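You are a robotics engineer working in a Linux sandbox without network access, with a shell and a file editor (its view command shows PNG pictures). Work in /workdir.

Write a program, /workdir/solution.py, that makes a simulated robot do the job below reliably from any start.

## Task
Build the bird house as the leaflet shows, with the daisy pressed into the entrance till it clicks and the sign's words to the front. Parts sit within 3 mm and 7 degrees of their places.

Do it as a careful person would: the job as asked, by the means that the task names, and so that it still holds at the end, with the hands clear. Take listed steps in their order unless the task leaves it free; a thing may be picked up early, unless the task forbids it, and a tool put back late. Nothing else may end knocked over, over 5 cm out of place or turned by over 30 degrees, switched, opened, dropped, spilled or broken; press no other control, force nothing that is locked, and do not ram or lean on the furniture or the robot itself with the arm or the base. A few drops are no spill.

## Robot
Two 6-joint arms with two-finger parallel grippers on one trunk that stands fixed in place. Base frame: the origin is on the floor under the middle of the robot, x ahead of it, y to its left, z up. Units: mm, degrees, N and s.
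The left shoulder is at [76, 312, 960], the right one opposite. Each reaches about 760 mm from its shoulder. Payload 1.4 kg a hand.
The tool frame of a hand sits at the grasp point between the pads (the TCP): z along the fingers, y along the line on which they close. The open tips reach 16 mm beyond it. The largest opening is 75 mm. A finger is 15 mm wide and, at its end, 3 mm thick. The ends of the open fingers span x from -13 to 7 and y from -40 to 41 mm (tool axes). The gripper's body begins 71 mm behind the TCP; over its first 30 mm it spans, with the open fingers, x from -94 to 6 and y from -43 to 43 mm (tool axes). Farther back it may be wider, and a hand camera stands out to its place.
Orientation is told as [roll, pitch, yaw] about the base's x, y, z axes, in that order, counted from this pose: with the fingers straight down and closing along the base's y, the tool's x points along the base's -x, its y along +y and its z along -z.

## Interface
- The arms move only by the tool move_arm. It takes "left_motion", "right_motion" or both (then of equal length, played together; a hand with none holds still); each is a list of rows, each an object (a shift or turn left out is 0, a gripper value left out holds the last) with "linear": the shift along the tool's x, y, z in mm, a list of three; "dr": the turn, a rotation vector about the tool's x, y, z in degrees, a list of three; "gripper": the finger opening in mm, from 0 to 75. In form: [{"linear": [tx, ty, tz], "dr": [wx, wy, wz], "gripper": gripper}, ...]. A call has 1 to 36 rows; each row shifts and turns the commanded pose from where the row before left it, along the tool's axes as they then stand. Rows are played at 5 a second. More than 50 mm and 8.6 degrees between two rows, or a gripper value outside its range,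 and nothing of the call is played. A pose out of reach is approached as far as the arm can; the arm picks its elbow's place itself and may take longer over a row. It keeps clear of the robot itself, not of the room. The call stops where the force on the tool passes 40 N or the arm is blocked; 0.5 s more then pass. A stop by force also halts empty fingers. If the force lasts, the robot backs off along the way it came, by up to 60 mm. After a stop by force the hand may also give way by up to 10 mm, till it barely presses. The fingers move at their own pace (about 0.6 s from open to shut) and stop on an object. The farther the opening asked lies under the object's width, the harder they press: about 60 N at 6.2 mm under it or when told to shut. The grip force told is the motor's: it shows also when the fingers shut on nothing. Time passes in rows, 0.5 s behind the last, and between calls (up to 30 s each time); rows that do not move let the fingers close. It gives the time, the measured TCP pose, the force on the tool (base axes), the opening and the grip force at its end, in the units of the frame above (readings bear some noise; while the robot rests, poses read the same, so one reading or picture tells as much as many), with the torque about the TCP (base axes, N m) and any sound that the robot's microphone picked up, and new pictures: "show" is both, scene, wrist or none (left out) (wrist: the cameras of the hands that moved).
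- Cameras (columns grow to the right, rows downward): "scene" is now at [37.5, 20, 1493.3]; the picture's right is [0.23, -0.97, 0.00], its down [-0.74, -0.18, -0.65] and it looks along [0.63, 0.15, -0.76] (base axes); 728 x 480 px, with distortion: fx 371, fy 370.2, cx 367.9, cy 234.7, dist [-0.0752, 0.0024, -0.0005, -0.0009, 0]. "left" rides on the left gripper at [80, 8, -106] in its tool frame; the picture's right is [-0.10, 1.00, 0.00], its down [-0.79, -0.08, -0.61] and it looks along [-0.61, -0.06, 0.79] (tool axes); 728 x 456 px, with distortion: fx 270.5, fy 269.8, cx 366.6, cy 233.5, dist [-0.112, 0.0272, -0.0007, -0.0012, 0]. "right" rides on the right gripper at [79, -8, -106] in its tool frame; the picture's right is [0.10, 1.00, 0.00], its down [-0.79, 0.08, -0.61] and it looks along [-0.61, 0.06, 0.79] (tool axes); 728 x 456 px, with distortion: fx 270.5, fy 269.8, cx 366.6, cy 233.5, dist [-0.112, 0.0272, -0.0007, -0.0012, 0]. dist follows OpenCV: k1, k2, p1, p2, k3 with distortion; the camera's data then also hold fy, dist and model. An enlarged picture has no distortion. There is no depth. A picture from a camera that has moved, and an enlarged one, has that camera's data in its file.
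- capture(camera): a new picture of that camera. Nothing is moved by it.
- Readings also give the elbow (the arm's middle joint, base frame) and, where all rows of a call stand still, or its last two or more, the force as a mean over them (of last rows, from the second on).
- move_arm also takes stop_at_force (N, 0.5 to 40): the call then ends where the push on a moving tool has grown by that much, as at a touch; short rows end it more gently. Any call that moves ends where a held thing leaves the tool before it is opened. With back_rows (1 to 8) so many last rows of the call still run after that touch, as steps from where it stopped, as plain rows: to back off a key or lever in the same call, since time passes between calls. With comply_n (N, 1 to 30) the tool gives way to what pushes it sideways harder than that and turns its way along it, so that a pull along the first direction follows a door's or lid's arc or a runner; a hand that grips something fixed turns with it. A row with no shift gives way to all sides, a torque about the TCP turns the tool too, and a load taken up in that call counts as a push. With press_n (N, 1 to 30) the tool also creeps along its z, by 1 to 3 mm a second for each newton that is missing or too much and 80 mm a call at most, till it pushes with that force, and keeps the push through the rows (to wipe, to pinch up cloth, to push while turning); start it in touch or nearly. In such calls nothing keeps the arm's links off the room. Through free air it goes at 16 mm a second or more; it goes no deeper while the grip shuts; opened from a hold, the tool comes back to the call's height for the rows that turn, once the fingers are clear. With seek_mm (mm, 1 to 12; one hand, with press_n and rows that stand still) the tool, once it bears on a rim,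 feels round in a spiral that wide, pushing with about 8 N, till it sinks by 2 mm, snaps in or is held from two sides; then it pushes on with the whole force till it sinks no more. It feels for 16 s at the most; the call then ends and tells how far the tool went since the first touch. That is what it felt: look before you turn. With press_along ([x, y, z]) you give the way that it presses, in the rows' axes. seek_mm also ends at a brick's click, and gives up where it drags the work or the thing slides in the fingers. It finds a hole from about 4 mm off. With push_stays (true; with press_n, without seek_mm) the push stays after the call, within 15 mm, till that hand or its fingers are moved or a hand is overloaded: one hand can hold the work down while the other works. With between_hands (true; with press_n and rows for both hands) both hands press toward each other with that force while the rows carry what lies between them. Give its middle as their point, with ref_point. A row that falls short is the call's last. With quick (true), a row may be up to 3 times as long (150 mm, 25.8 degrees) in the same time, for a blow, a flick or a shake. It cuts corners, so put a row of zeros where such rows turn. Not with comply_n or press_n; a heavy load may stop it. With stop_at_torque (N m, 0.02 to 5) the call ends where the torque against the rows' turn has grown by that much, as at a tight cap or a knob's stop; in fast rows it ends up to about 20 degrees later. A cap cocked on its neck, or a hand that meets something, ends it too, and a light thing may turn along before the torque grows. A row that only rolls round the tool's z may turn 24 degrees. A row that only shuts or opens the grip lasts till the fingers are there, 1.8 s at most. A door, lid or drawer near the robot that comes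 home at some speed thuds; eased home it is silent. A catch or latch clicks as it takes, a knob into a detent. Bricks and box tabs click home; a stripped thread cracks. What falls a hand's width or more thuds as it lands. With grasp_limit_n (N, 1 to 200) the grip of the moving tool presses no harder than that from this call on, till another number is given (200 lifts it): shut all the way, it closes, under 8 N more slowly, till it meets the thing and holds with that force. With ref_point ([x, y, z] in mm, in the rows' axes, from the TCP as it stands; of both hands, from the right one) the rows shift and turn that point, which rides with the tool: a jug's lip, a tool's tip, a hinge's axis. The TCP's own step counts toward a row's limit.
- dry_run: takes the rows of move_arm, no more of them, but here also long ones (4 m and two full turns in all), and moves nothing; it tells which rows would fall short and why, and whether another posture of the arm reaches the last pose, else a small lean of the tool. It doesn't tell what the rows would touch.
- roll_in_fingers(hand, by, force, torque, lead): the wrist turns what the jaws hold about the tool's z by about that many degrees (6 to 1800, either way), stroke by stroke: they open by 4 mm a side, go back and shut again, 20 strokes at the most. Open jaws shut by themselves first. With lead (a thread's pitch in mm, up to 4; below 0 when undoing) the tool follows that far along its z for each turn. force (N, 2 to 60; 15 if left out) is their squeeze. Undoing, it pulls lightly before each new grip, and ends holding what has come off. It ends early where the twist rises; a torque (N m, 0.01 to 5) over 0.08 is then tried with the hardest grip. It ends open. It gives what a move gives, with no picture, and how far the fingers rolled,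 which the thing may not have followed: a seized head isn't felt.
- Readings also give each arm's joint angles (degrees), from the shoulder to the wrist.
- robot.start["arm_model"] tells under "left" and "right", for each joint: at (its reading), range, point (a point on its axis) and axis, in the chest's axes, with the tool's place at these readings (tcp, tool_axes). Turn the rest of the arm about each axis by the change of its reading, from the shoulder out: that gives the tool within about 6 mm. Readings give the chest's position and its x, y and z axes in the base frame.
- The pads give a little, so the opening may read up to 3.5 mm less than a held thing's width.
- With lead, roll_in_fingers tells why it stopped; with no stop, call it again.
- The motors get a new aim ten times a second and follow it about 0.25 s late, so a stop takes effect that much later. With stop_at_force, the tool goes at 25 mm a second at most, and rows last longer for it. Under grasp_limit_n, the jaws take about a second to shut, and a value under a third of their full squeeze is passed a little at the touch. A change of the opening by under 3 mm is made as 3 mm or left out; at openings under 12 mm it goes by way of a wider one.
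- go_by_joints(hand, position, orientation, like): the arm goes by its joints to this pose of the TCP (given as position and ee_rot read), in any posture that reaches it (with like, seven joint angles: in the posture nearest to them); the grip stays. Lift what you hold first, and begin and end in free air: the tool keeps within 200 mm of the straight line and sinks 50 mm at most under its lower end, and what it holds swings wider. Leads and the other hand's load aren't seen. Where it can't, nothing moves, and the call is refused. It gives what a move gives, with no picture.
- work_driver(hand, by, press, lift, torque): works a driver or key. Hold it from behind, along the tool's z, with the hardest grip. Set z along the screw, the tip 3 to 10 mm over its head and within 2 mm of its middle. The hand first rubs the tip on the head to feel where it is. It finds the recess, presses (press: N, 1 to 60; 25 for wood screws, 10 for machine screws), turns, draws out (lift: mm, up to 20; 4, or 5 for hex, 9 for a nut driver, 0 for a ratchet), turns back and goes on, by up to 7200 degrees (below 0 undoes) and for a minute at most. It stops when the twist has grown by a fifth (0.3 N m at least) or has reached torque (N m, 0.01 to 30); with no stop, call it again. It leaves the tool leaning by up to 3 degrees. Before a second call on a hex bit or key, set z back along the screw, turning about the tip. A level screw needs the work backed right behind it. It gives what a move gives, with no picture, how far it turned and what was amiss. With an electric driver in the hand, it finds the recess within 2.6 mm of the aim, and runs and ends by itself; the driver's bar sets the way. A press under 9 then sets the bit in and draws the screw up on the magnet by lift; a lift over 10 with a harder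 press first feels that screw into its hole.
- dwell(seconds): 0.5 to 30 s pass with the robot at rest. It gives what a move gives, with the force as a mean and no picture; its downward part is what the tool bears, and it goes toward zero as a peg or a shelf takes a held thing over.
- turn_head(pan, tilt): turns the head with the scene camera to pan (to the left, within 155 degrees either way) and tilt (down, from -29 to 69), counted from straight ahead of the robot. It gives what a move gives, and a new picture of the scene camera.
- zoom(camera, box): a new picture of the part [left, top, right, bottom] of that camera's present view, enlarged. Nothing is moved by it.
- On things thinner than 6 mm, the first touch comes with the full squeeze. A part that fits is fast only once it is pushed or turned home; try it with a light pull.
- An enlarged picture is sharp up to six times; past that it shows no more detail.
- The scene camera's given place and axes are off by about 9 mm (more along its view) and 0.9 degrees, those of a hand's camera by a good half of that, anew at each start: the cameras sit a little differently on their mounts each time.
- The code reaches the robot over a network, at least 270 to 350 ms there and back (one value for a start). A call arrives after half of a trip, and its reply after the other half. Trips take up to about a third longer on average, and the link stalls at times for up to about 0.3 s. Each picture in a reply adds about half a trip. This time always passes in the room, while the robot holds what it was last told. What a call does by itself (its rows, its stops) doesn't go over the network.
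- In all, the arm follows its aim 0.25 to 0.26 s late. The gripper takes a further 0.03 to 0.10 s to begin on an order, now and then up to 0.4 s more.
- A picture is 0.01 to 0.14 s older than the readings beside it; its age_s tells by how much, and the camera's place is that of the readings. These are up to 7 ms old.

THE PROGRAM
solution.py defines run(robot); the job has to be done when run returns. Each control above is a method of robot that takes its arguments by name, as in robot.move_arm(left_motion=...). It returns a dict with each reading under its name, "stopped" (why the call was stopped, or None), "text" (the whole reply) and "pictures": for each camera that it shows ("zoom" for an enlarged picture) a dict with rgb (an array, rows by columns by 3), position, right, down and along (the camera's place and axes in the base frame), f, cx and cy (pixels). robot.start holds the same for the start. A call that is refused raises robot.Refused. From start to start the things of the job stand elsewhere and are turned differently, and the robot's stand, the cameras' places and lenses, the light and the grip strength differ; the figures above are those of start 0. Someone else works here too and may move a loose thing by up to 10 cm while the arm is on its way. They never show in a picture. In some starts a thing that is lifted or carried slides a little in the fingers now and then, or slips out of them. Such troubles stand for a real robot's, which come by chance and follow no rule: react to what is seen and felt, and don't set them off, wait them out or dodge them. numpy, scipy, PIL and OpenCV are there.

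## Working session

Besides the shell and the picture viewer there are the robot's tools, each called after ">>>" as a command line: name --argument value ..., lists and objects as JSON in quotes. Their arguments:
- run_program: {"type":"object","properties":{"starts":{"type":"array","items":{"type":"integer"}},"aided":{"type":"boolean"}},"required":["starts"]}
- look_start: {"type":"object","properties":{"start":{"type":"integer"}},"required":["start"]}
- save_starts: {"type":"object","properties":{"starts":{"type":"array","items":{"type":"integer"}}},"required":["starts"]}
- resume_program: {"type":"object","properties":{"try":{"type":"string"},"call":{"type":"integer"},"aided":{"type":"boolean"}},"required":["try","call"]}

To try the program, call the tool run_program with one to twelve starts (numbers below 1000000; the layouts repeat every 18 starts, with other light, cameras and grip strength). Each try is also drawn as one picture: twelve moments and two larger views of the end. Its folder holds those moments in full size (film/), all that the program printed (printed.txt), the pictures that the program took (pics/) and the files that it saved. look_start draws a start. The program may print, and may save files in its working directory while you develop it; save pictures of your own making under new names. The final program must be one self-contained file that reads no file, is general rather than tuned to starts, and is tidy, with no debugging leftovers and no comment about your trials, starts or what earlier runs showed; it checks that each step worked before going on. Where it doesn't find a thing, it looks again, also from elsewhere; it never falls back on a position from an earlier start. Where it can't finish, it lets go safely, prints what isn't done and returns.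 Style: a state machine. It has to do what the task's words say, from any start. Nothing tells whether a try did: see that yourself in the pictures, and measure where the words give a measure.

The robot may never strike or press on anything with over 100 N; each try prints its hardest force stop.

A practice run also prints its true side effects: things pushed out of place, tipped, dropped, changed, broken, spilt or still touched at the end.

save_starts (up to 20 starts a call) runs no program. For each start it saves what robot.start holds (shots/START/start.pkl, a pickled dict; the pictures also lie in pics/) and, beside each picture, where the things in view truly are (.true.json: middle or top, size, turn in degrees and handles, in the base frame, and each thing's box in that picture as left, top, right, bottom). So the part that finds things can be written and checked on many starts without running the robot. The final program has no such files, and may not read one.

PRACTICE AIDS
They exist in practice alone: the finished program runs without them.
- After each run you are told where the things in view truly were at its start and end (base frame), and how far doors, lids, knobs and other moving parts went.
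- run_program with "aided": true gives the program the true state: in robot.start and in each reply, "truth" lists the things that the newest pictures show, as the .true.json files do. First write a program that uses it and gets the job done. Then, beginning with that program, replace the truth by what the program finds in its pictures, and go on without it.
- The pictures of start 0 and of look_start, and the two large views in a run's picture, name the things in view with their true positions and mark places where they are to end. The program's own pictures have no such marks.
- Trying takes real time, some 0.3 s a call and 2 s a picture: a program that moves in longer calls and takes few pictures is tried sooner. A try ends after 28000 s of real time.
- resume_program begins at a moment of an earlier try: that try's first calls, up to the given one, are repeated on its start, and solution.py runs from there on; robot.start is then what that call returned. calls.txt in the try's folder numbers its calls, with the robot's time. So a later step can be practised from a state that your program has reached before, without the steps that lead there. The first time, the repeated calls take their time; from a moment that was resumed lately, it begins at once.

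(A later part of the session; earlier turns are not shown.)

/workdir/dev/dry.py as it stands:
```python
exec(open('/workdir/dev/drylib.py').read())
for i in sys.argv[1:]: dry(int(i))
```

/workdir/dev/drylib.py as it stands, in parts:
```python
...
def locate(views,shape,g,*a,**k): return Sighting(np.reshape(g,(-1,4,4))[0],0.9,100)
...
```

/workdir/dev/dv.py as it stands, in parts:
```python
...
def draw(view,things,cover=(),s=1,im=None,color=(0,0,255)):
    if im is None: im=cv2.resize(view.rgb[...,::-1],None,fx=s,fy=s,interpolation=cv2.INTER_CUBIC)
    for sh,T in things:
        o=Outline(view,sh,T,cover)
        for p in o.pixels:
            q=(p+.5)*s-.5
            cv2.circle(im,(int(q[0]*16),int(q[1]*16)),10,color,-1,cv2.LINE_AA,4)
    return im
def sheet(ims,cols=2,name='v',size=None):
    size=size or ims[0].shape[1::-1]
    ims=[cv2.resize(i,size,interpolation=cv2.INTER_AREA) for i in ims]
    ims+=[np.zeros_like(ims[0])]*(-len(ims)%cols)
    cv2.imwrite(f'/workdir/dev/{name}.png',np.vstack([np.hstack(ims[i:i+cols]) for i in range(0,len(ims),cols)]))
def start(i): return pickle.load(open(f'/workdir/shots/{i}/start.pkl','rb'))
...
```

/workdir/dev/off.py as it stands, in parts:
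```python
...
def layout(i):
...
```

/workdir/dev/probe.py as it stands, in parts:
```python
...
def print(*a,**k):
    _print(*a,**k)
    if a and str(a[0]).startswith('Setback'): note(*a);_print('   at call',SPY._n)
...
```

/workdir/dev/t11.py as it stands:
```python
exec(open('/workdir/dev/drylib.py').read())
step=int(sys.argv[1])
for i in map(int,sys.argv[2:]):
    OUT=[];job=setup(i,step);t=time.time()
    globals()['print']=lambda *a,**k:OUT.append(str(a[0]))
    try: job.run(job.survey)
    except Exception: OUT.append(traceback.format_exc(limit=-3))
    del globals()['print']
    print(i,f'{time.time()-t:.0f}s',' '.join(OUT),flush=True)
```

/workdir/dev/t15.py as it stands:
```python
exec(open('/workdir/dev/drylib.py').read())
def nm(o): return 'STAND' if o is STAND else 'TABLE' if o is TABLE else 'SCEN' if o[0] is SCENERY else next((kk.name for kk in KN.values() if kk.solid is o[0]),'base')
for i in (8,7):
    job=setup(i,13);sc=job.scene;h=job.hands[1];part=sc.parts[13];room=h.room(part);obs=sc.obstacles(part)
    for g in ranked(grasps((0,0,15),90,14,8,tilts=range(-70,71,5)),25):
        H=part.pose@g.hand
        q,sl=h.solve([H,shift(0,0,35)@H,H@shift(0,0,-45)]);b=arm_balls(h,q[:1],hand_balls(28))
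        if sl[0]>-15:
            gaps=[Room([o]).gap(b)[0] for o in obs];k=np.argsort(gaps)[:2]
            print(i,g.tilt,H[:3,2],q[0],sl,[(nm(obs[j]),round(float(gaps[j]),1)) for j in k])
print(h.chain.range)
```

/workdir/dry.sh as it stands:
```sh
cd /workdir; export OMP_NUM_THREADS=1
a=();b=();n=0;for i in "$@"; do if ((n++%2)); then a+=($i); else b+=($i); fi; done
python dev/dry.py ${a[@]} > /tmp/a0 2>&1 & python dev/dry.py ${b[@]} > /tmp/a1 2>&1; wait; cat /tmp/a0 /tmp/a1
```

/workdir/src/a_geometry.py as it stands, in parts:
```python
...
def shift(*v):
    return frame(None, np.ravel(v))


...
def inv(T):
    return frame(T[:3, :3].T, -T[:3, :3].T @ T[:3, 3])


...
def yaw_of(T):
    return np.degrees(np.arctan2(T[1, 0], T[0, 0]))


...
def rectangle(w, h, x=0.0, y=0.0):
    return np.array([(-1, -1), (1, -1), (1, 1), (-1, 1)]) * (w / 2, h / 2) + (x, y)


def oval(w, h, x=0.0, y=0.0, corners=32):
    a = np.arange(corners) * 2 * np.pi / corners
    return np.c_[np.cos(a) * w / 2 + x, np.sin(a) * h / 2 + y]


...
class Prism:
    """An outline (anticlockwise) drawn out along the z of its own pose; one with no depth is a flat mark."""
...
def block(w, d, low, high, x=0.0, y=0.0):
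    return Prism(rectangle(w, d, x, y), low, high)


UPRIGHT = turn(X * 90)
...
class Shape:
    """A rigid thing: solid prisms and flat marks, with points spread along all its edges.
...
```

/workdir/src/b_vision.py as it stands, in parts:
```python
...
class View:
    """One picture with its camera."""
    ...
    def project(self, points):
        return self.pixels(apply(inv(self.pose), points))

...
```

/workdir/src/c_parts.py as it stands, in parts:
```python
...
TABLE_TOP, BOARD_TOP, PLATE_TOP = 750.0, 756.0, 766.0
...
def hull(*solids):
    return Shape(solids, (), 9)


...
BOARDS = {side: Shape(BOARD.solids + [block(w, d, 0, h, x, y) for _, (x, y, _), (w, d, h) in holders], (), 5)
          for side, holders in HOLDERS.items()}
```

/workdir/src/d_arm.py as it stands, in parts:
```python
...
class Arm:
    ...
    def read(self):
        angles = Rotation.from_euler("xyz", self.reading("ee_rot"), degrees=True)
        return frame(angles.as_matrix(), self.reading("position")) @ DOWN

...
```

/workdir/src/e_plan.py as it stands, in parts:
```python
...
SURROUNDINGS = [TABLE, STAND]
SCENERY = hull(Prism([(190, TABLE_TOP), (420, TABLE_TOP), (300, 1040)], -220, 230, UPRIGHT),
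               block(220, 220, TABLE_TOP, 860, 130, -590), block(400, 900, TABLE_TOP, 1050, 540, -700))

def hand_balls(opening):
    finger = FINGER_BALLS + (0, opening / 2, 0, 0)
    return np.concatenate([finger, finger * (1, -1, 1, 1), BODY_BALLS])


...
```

View /workdir/dev/v.png

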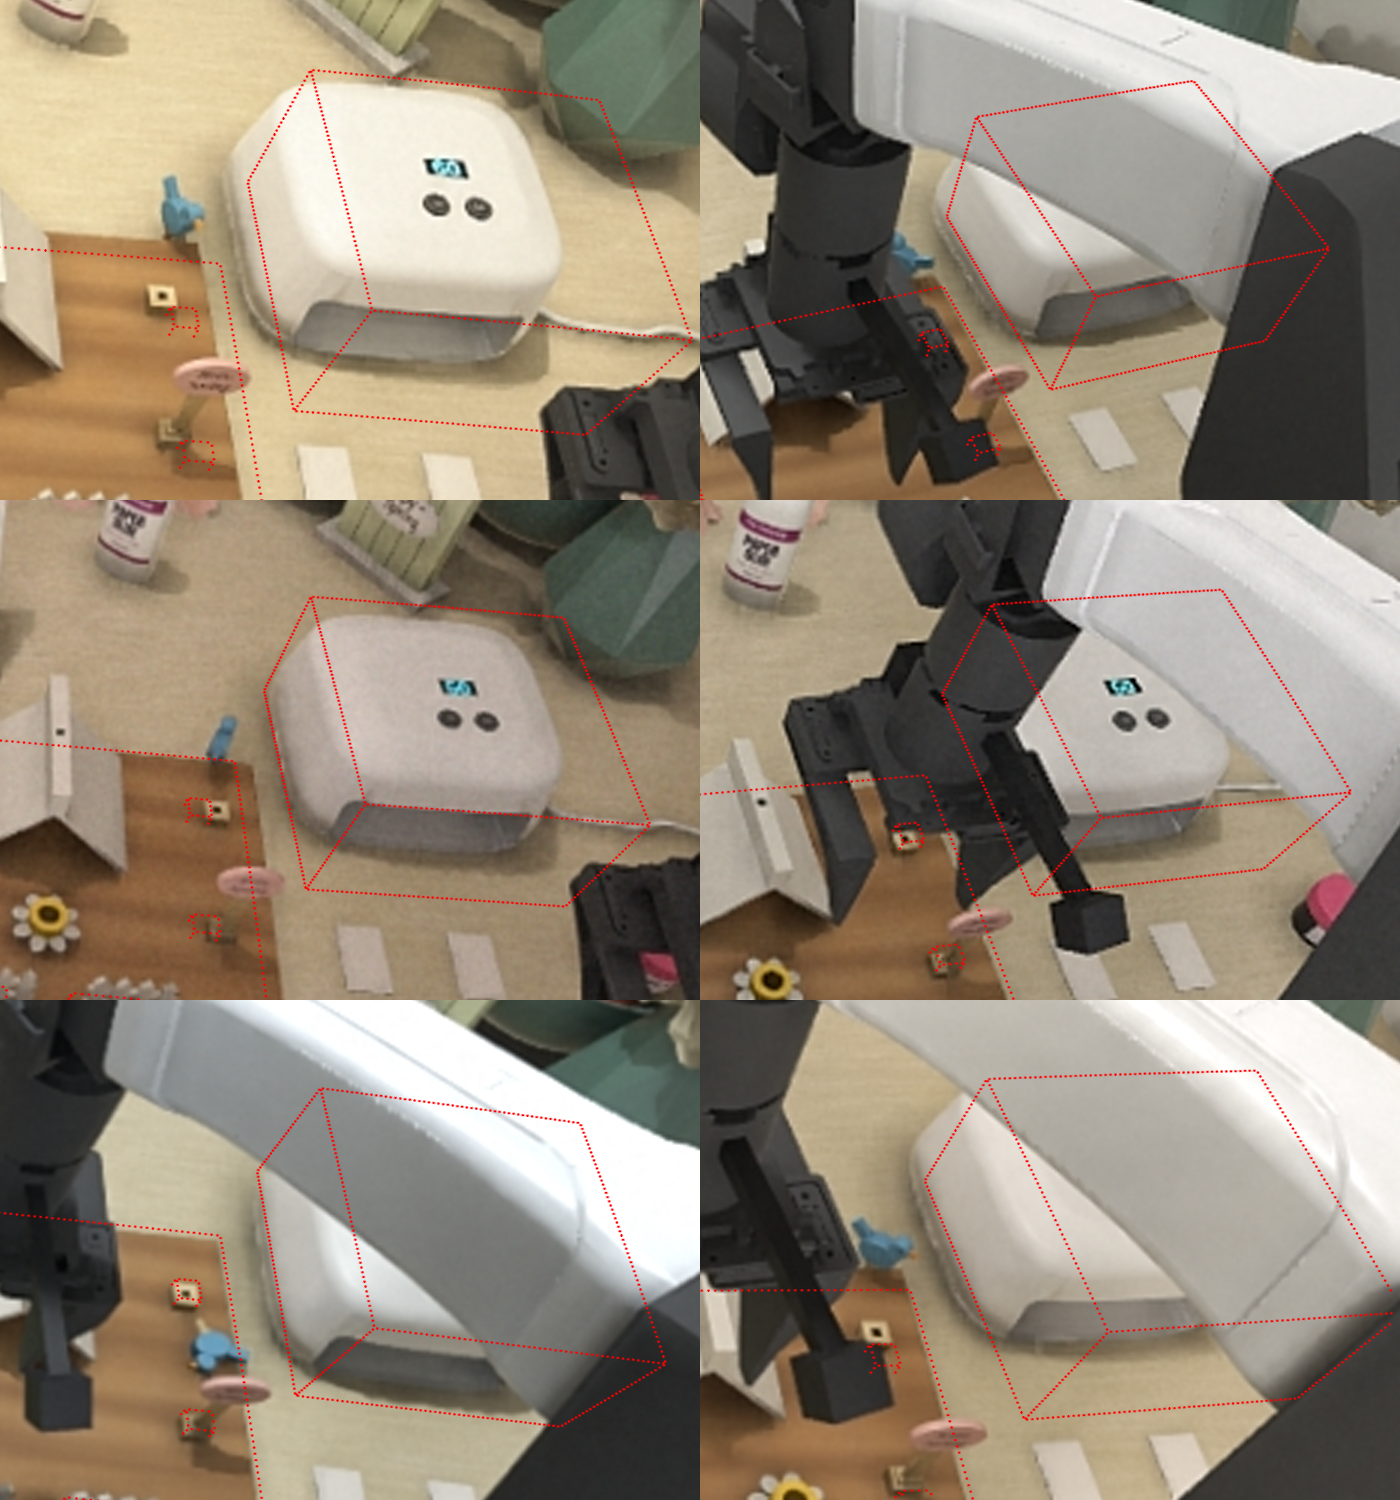

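```bash
cd /workdir && cat > dev/t16.py <<'E'
exec(open('/workdir/dev/drylib.py').read())
exec(open('/workdir/src/b_vision.py').read())
ims=[]
LAMP=[Prism(rectangle(180,205,145,-580),750,790),Prism(rectangle(160,170,148,-580),790,840)]
for i in (8,2,11,14,10,9):
    P,BL,BR,parts=layout(i);mid=(BL[:3,3]+BR[:3,3])/2
    v=View(start(i)['pictures']['scene'])
    s=locate([v],BOARDS['right'],BR,(20,20,2,.5,.5,3),((30,1.5),(30,1.5),None,None,None,(3,1)))
    v.pose=BR@inv(s.pose)@v.pose
    sh=Shape(LAMP,(),4)
    im=draw(v,[(sh,shift(mid[0],mid[1],0)),(BOARDS['right'],BR)],s=3)
    c=(v.project([mid+(130,-520,40)])[0]*3).astype(int).clip((350,250),(728*3-350,1440-250))
    ims.append(im[c[1]-250:c[1]+250,c[0]-350:c[0]+350]);print(i,mid,yaw_of(BR),s.support)
sheet(ims,2)
E
OMP_NUM_THREADS=1 python dev/t16.py
```

```text
8 [548.34  56.78 756.  ] -90.0 0.6605911388121583
2 [532.65 100.95 756.  ] -92.0 0.6712152253477731
11 [534.68  -7.65 756.  ] -91.0 0.5827967950535059
14 [492.07   4.78 756.  ] -90.0 0.4618918696220726
10 [496.34  58.79 756.  ] -88.0 0.6499356002866035
9 [489.68  -4.39 756.  ] -88.0 0.7419585193768042
```

View /workdir/dev/v.png

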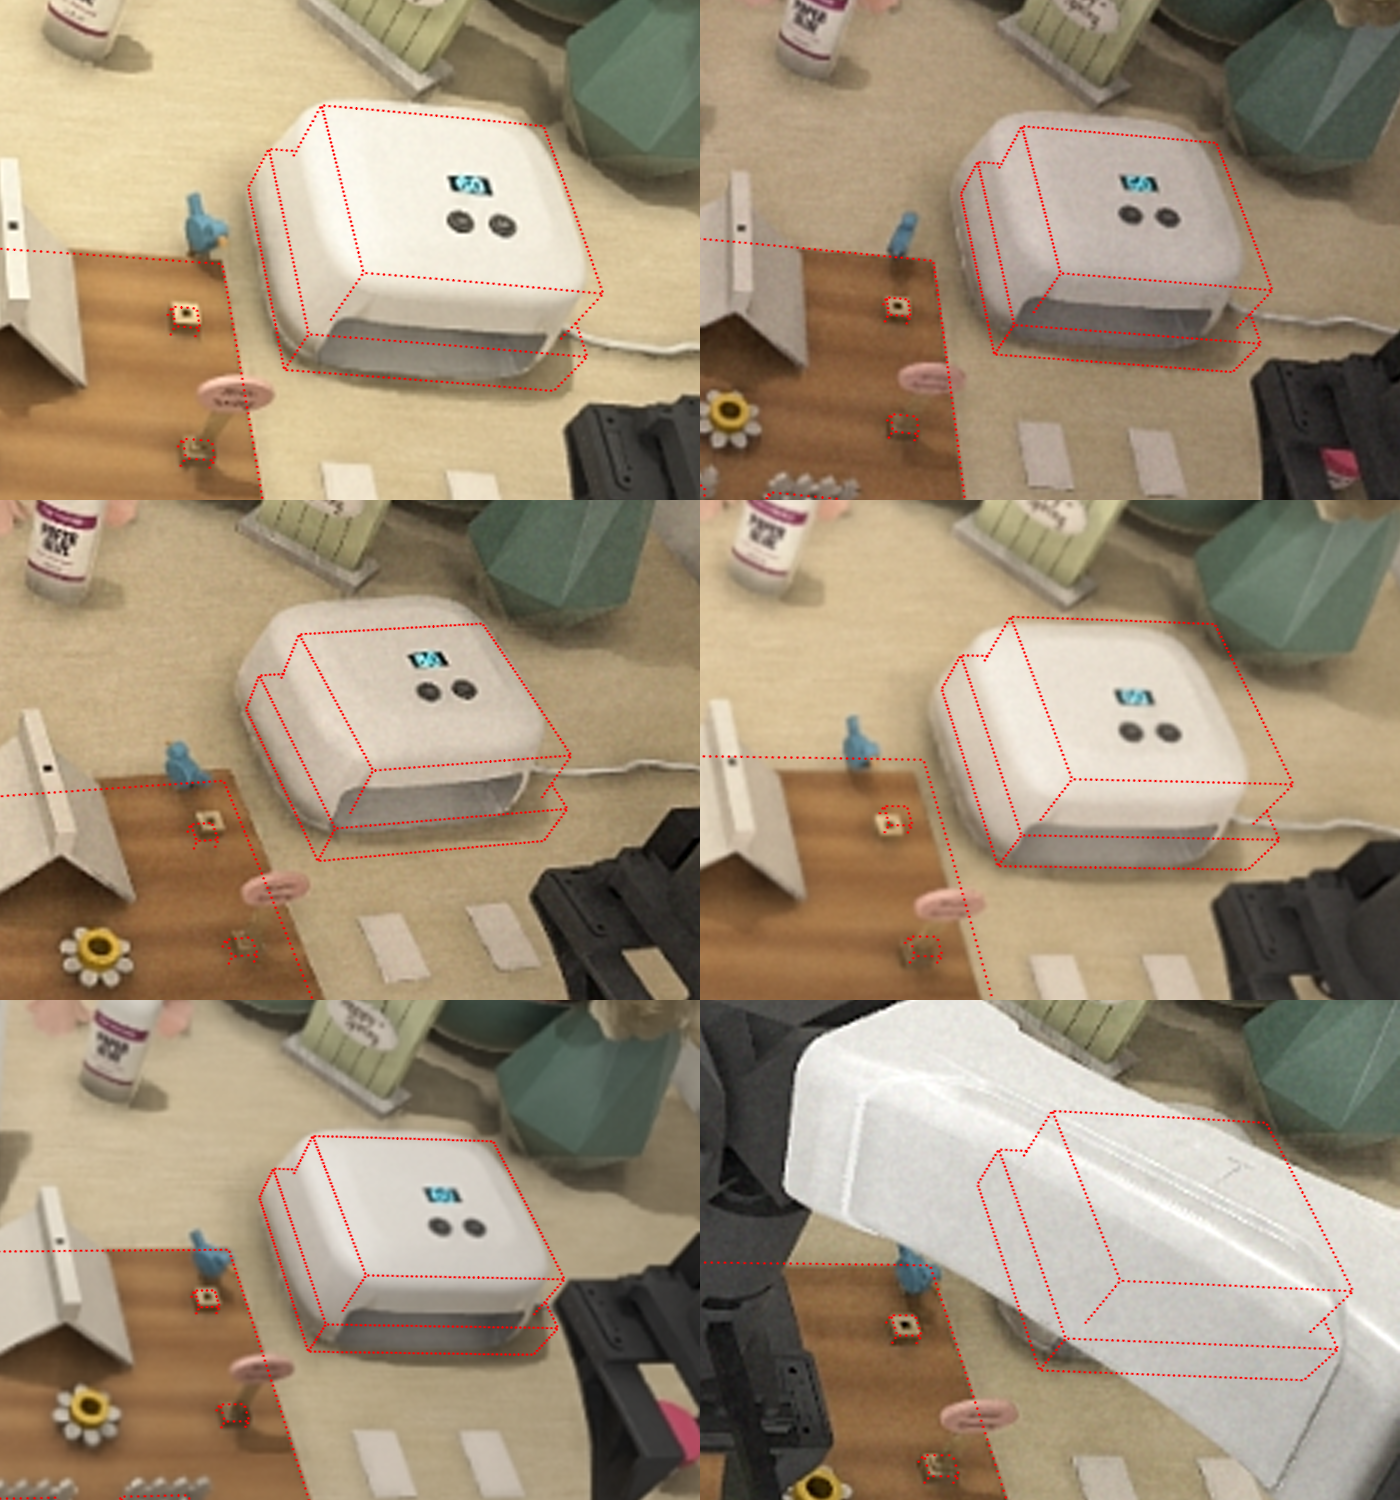

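```bash
cd /workdir && python - <<'E'
p='src/e_plan.py';s=open(p).read()
a=s.index('SCENERY = hull(');b=s.index('def hand_balls')
s=s[:a]+'''# The leaflet on its stand, the nail lamp and the plants, from the middle between the two boards.
SCENERY = hull(Prism([(190, TABLE_TOP), (420, TABLE_TOP), (300, 1040)], -220, 230, UPRIGHT),
               block(185, 212, TABLE_TOP, 795, 146, -578), block(165, 180, 795, 845, 148, -578),
               block(400, 900, TABLE_TOP, 1050, 540, -700))


'''+s[b:]
open(p,'w').write(s)
E
export OMP_NUM_THREADS=1; python dev/t15.py | head -16; python dev/t11.py 13 8 7 16
```

```text
8 40 [ 0.6   0.22 -0.77] [ -9.02  78.91  27.89  36.94  71.83 -23.02] [ 6.45  1.07 17.16] [('SCEN', 4.4), ('base', 9.1)]
8 45 [ 0.66  0.24 -0.71] [ -9.7   70.8   46.87  21.36  69.49 -21.97] [15.93 14.69 23.59] [('SCEN', -0.6), ('base', 9.3)]
8 50 [ 0.72  0.26 -0.64] [-10.38  66.87  57.9    9.44  67.21 -20.64] [21.45 20.77 28.42] [('SCEN', -3.4), ('base', 9.6)]
8 55 [ 0.77  0.28 -0.57] [-11.04  64.65  66.05  -1.43  65.02 -19.04] [25.52 25.21 32.28] [('SCEN', -5.3), ('TABLE', -3.5)]
8 60 [ 0.81  0.3  -0.5 ] [-11.67  63.6   72.42 -11.86  62.95 -17.14] [28.71 28.71 35.4 ] [('TABLE', -16.9), ('SCEN', -7.0)]
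8 65 [ 0.85  0.31 -0.42] [-12.27  63.54  77.39 -22.05  61.06 -14.94] [31.2  31.48 37.88] [('TABLE', -30.3), ('SCEN', -8.4)]
8 70 [ 0.88  0.32 -0.34] [-12.83  64.38  81.09 -32.04  59.37 -12.44] [33.04 33.63 39.73] [('TABLE', -43.5), ('SCEN', -12.4)]
7 40 [ 0.53  0.36 -0.77] [-20.58  77.27  29.66  47.14  58.41 -47.13] [ 7.33  2.55 13.29] [('SCEN', 0.4), ('base', 9.0)]
7 45 [ 0.59  0.4  -0.71] [-21.75  71.39  43.68  35.55  54.24 -46.08] [14.34 12.68 18.73] [('SCEN', -4.3), ('base', 9.1)]
7 50 [ 0.64  0.43 -0.64] [-22.88  68.22  52.67  26.04  50.09 -44.57] [18.84 17.83 22.79] [('SCEN', -3.8), ('base', 9.3)]
7 55 [ 0.68  0.46 -0.57] [-23.98  66.29  59.66  16.92  46.02 -42.52] [22.33 21.73 26.08] [('TABLE', -3.5), ('SCEN', -3.4)]
7 60 [ 0.72  0.48 -0.5 ] [-25.01  65.26  65.39   7.62  42.06 -39.78] [25.19 24.93 28.84] [('TABLE', -16.9), ('SCEN', -5.7)]
7 65 [ 0.75  0.51 -0.42] [-25.98  65.04  70.15  -2.2   38.3  -36.18] [27.58 27.62 31.18] [('TABLE', -30.3), ('SCEN', -11.1)]
7 70 [ 0.78  0.53 -0.34] [-26.87  65.61  74.03 -12.86  34.83 -31.53] [29.51 29.88 29.56] [('TABLE', -43.5), ('SCEN', -19.9)]
7 -20 [ 0.28  0.19 -0.94] [-22.49  83.13  19.34  66.17  73.43 125.17] [ -7.17 -22.26  -5.78] [('SCEN', -16.8), ('base', 9.4)]
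7 -25 [ 0.35  0.24 -0.91] [-23.6   75.11  37.94  52.92  69.1  125.  ] [-7.   -7.01 -5.2 ] [('SCEN', -21.8), ('base', 9.2)]
8 6s Setback: the bird cannot be brought to its place. Setback: the bird cannot be brought to its place. Not done:
7 10s bir:R53/50 bir:R14/40 The bird house is built.
16 1s bir:R53/30 The bird house is built.
```

```bash
cd /workdir && python - <<'E'
p='src/e_plan.py';s=open(p).read()
s=s.replace('''SCENERY = hull(Prism([(190, TABLE_TOP), (420, TABLE_TOP), (300, 1040)], -220, 230, UPRIGHT),
               block(185, 212, TABLE_TOP, 795, 146, -578), block(165, 180, 795, 845, 148, -578),
''','''CUSHION = np.sign(oval(2, 2, corners=16)) * np.abs(oval(2, 2, corners=16)) ** 0.5
SCENERY = hull(Prism([(190, TABLE_TOP), (420, TABLE_TOP), (300, 1040)], -220, 230, UPRIGHT),
               Prism(CUSHION * (93, 106) + (146, -578), TABLE_TOP, 795),
               Prism(CUSHION * (83, 90) + (148, -578), 795, 843),
''')
open(p,'w').write(s)
E
export OMP_NUM_THREADS=1; python dev/t15.py | head -12; bash dry.sh 0 1 2 3 4 5 6 7 8 9 10 11 12 13 14 15 16 17
```

```text
8 40 [ 0.6   0.22 -0.77] [ -9.02  78.91  27.89  36.94  71.83 -23.02] [ 6.45  1.07 17.16] [('SCEN', 8.0), ('base', 9.1)]
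8 45 [ 0.66  0.24 -0.71] [ -9.7   70.8   46.87  21.36  69.49 -21.97] [15.93 14.69 23.59] [('SCEN', 3.3), ('base', 9.3)]
8 50 [ 0.72  0.26 -0.64] [-10.38  66.87  57.9    9.44  67.21 -20.64] [21.45 20.77 28.42] [('SCEN', 0.9), ('base', 9.6)]
8 55 [ 0.77  0.28 -0.57] [-11.04  64.65  66.05  -1.43  65.02 -19.04] [25.52 25.21 32.28] [('TABLE', -3.5), ('SCEN', 1.7)]
8 60 [ 0.81  0.3  -0.5 ] [-11.67  63.6   72.42 -11.86  62.95 -17.14] [28.71 28.71 35.4 ] [('TABLE', -16.9), ('SCEN', 1.1)]
8 65 [ 0.85  0.31 -0.42] [-12.27  63.54  77.39 -22.05  61.06 -14.94] [31.2  31.48 37.88] [('TABLE', -30.3), ('SCEN', 0.0)]
8 70 [ 0.88  0.32 -0.34] [-12.83  64.38  81.09 -32.04  59.37 -12.44] [33.04 33.63 39.73] [('TABLE', -43.5), ('SCEN', -5.1)]
7 40 [ 0.53  0.36 -0.77] [-20.58  77.27  29.66  47.14  58.41 -47.13] [ 7.33  2.55 13.29] [('base', 9.0), ('SCEN', 9.6)]
7 45 [ 0.59  0.4  -0.71] [-21.75  71.39  43.68  35.55  54.24 -46.08] [14.34 12.68 18.73] [('SCEN', 6.0), ('base', 9.1)]
7 50 [ 0.64  0.43 -0.64] [-22.88  68.22  52.67  26.04  50.09 -44.57] [18.84 17.83 22.79] [('SCEN', 2.5), ('base', 9.3)]
7 55 [ 0.68  0.46 -0.57] [-23.98  66.29  59.66  16.92  46.02 -42.52] [22.33 21.73 26.08] [('TABLE', -3.5), ('SCEN', -0.3)]
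7 60 [ 0.72  0.48 -0.5 ] [-25.01  65.26  65.39   7.62  42.06 -39.78] [25.19 24.93 28.84] [('TABLE', -16.9), ('SCEN', -2.7)]
1 54s calls=309 rows=2832 built=14 pos:L20/20 pos:R20/30(turn>-90) pos:L20/20 pos:L20/30 pos:L20/30 sid:L4/30 sid:L4/30 pla:L71/30 ent:L4/30 dai:R30/-10 ent:L4/70 sig:R48/50 fen:R5/40 fen:L64/40 fen:R5/30 roo:R14/40 bir:R53/80 bir:L53/40 The bird house is built.
3 36s calls=294 rows=2748 built=14 pos:L20/20 pos:L20/20(turn>-90) pos:R20/40 pos:L20/20 pos:L20/20 sid:L4/30 sid:L4/30 pla:L71/30 ent:L4/30 dai:R30/-20 ent:L4/70 sig:R6/10 fen:R5/30 fen:R64/40 fen:R5/30 roo:R14/30 bir:R53/30 The bird house is built.
5 33s calls=263 rows=2417 built=14 pos:L20/20 pos:L20/30 pos:L20/30 pos:L20/30 sid:L4/20 sid:L4/30 pla:L71/30 ent:L71/30 dai:R30/-10 ent:L4/70 sig:L6/60 fen:R64/-15 fen:R5/40 roo:R14/50 bir:R53/50 The bird house is built.
7 69s calls=303 rows=2932 built=14 pos:L20/30 pos:R20/30(turn>-90) pos:R20/30(turn>-90) pos:L20/40 pos:L20/30 pos:L20/30 sid:L4/40 sid:L4/30 pla:L71/50 ent:L71/40 dai:R30/-20 ent:L4/70 sig:R6/10 fen:R64/40 fen:R5/40 roo:R14/30 bir:R53/50 bir:R14/40 The bird house is built.
9 32s calls=272 rows=2551 built=14 pos:L20/30 pos:R20/30(turn>-90) pos:L20/30 pos:L20/30 pos:L20/30 sid:L4/30 sid:L4/30 pla:L71/40 ent:L71/30 dai:R30/-10 ent:L4/70 sig:R6/10 fen:R64/40 fen:R64/35 roo:R14/30 bir:R14/40 The bird house is built.
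11 47s calls=313 rows=2992 built=14 pos:L20/40 pos:R20/40(turn>-149) pos:R20/30(turn>-90) pos:R20/30(turn>-90) pos:L20/40 pos:L20/30 pos:L20/30 sid:L4/40 sid:L4/30 pla:L71/50 ent:L71/40 dai:R30/-10 ent:L4/70 sig:R48/50 fen:R64/40 fen:R64/40 roo:R14/40 bir:R14/40 bir:L14/50 The bird house is built.
13 76s calls=320 rows=3001 built=14 pos:L20/20 pos:R20/30(turn>-90) pos:R20/30 pos:L20/30 pos:L20/20 sid:R4/30 sid:L4/30 pla:L71/50 ent:L4/30 dai:R30/-20 ent:L4/70 sig:R6/0 fen:R5/30 fen:R64/40 fen:R5/30 roo:R14/30 bir:R53/110 bir:R53/70 bir:R14/40 The bird house is built.
15 52s calls=310 rows=2839 built=14 pos:L20/20 pos:L20/20(turn>-90) pos:L20/20 pos:L20/30 pos:L20/30 sid:L4/30 sid:L4/30 pla:L71/30 ent:L4/30 dai:R30/-10 ent:L4/70 sig:L6/60 fen:R5/40 fen:L64/40 fen:R5/40 roo:R14/40 bir:R14/20 bir:R53/40 The bird house is built.
17 41s calls=293 rows=2714 built=14 pos:L20/20 pos:L20/30(turn>-90) pos:L20/30 pos:L20/20 pos:L20/30 sid:L4/30 sid:L4/30 pla:L71/40 ent:L4/30 dai:R30/-10 ent:L4/70 sig:R6/10 fen:R5/30 fen:R64/40 fen:R5/30 roo:R14/30 bir:R14/40 The bird house is built.
0 31s calls=274 rows=2511 built=14 pos:L20/20 pos:L20/30(turn>-90) pos:L20/30 pos:L20/30 pos:L20/30 sid:L4/30 sid:L4/30 pla:L71/30 ent:L71/30 dai:R30/-10 ent:L4/70 sig:R48/50 fen:R64/40 fen:R5/40 roo:R14/40 bir:R53/40 The bird house is built.
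2 44s calls=301 rows=2696 built=14 pos:L20/30 pos:L20/30(turn>-90) pos:L20/30(turn>-90) pos:L20/30 pos:L20/30 pos:L20/30 sid:L4/30 sid:L4/30 pla:L71/40 ent:L71/30 dai:R30/-10 ent:L4/70 sig:R48/50 fen:L64/40 fen:R5/40 roo:R14/50 bir:R14/50 bir:L14/50 The bird house is built.
4 39s calls=292 rows=2674 built=14 pos:L20/20 pos:L20/30(turn>-90) pos:R20/50 pos:L20/30 pos:L20/30 sid:L4/30 sid:L4/30 pla:L71/40 ent:L4/30 dai:R30/-10 ent:L4/70 sig:R6/10 fen:R5/40 fen:R64/40 fen:R5/30 roo:R14/30 bir:R14/40 The bird house is built.
6 47s calls=309 rows=2960 built=14 pos:L20/20 pos:R20/30(turn>-90) pos:L20/30(turn>-90) pos:R20/40 pos:L20/20 pos:L20/30 sid:L4/30 sid:L4/30 pla:L71/40 ent:L4/30 dai:R30/-20 ent:L4/70 sig:R6/10 fen:R5/30 fen:L64/40 fen:R5/30 roo:R14/30 bir:R53/30 The bird house is built.
8 42s calls=297 rows=2720 built=14 pos:L20/30 pos:L20/30(turn>-125) pos:L20/30(turn>-90) pos:L20/30(turn>-90) pos:L20/30 pos:L20/30 pos:L20/30 sid:L4/30 sid:L4/30 pla:L71/40 ent:L71/40 dai:R30/-10 ent:L4/70 sig:R48/50 fen:R64/40 fen:R5/40 roo:R14/50 bir:R14/50 The bird house is built.
10 31s calls=274 rows=2472 built=14 pos:L20/20 pos:L20/30(turn>-90) pos:L20/30 pos:L20/30 pos:L20/30 sid:L4/30 sid:L4/30 pla:L71/30 ent:L71/30 dai:R30/-10 ent:L4/70 sig:R48/50 fen:R64/40 fen:R5/30 roo:R14/40 bir:R14/40 The bird house is built.
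12 78s calls=274 rows=2591 built=14 pos:L20/20 pos:L20/30(turn>-90) pos:L20/20 pos:L20/30 pos:L20/20 sid:L4/30 sid:L4/30 pla:L71/30 ent:L4/30 dai:R30/-20 ent:L4/70 sig:L6/60 fen:R64/-35 fen:R5/30 roo:R14/30 bir:R14/40 The bird house is built.
14 46s calls=284 rows=2645 built=14 pos:L20/30 pos:L20/30(turn>-90) pos:R20/30(turn>-90) pos:L20/30 pos:L20/30 pos:L20/30 sid:L4/30 sid:L4/30 pla:L71/40 ent:L71/30 dai:R30/-10 ent:L4/70 sig:R6/10 fen:R64/40 fen:R64/35 roo:R14/30 bir:R14/40 The bird house is built.
16 35s calls=295 rows=2814 built=14 pos:L20/20 pos:R20/30(turn>-90) pos:R20/30 pos:L20/30 pos:L20/30 sid:R4/30 sid:L4/30 pla:L71/50 ent:L4/30 dai:R30/-20 ent:L4/70 sig:R6/10 fen:R5/30 fen:R64/40 fen:R5/30 roo:R14/30 bir:R53/30 The bird house is built.
```

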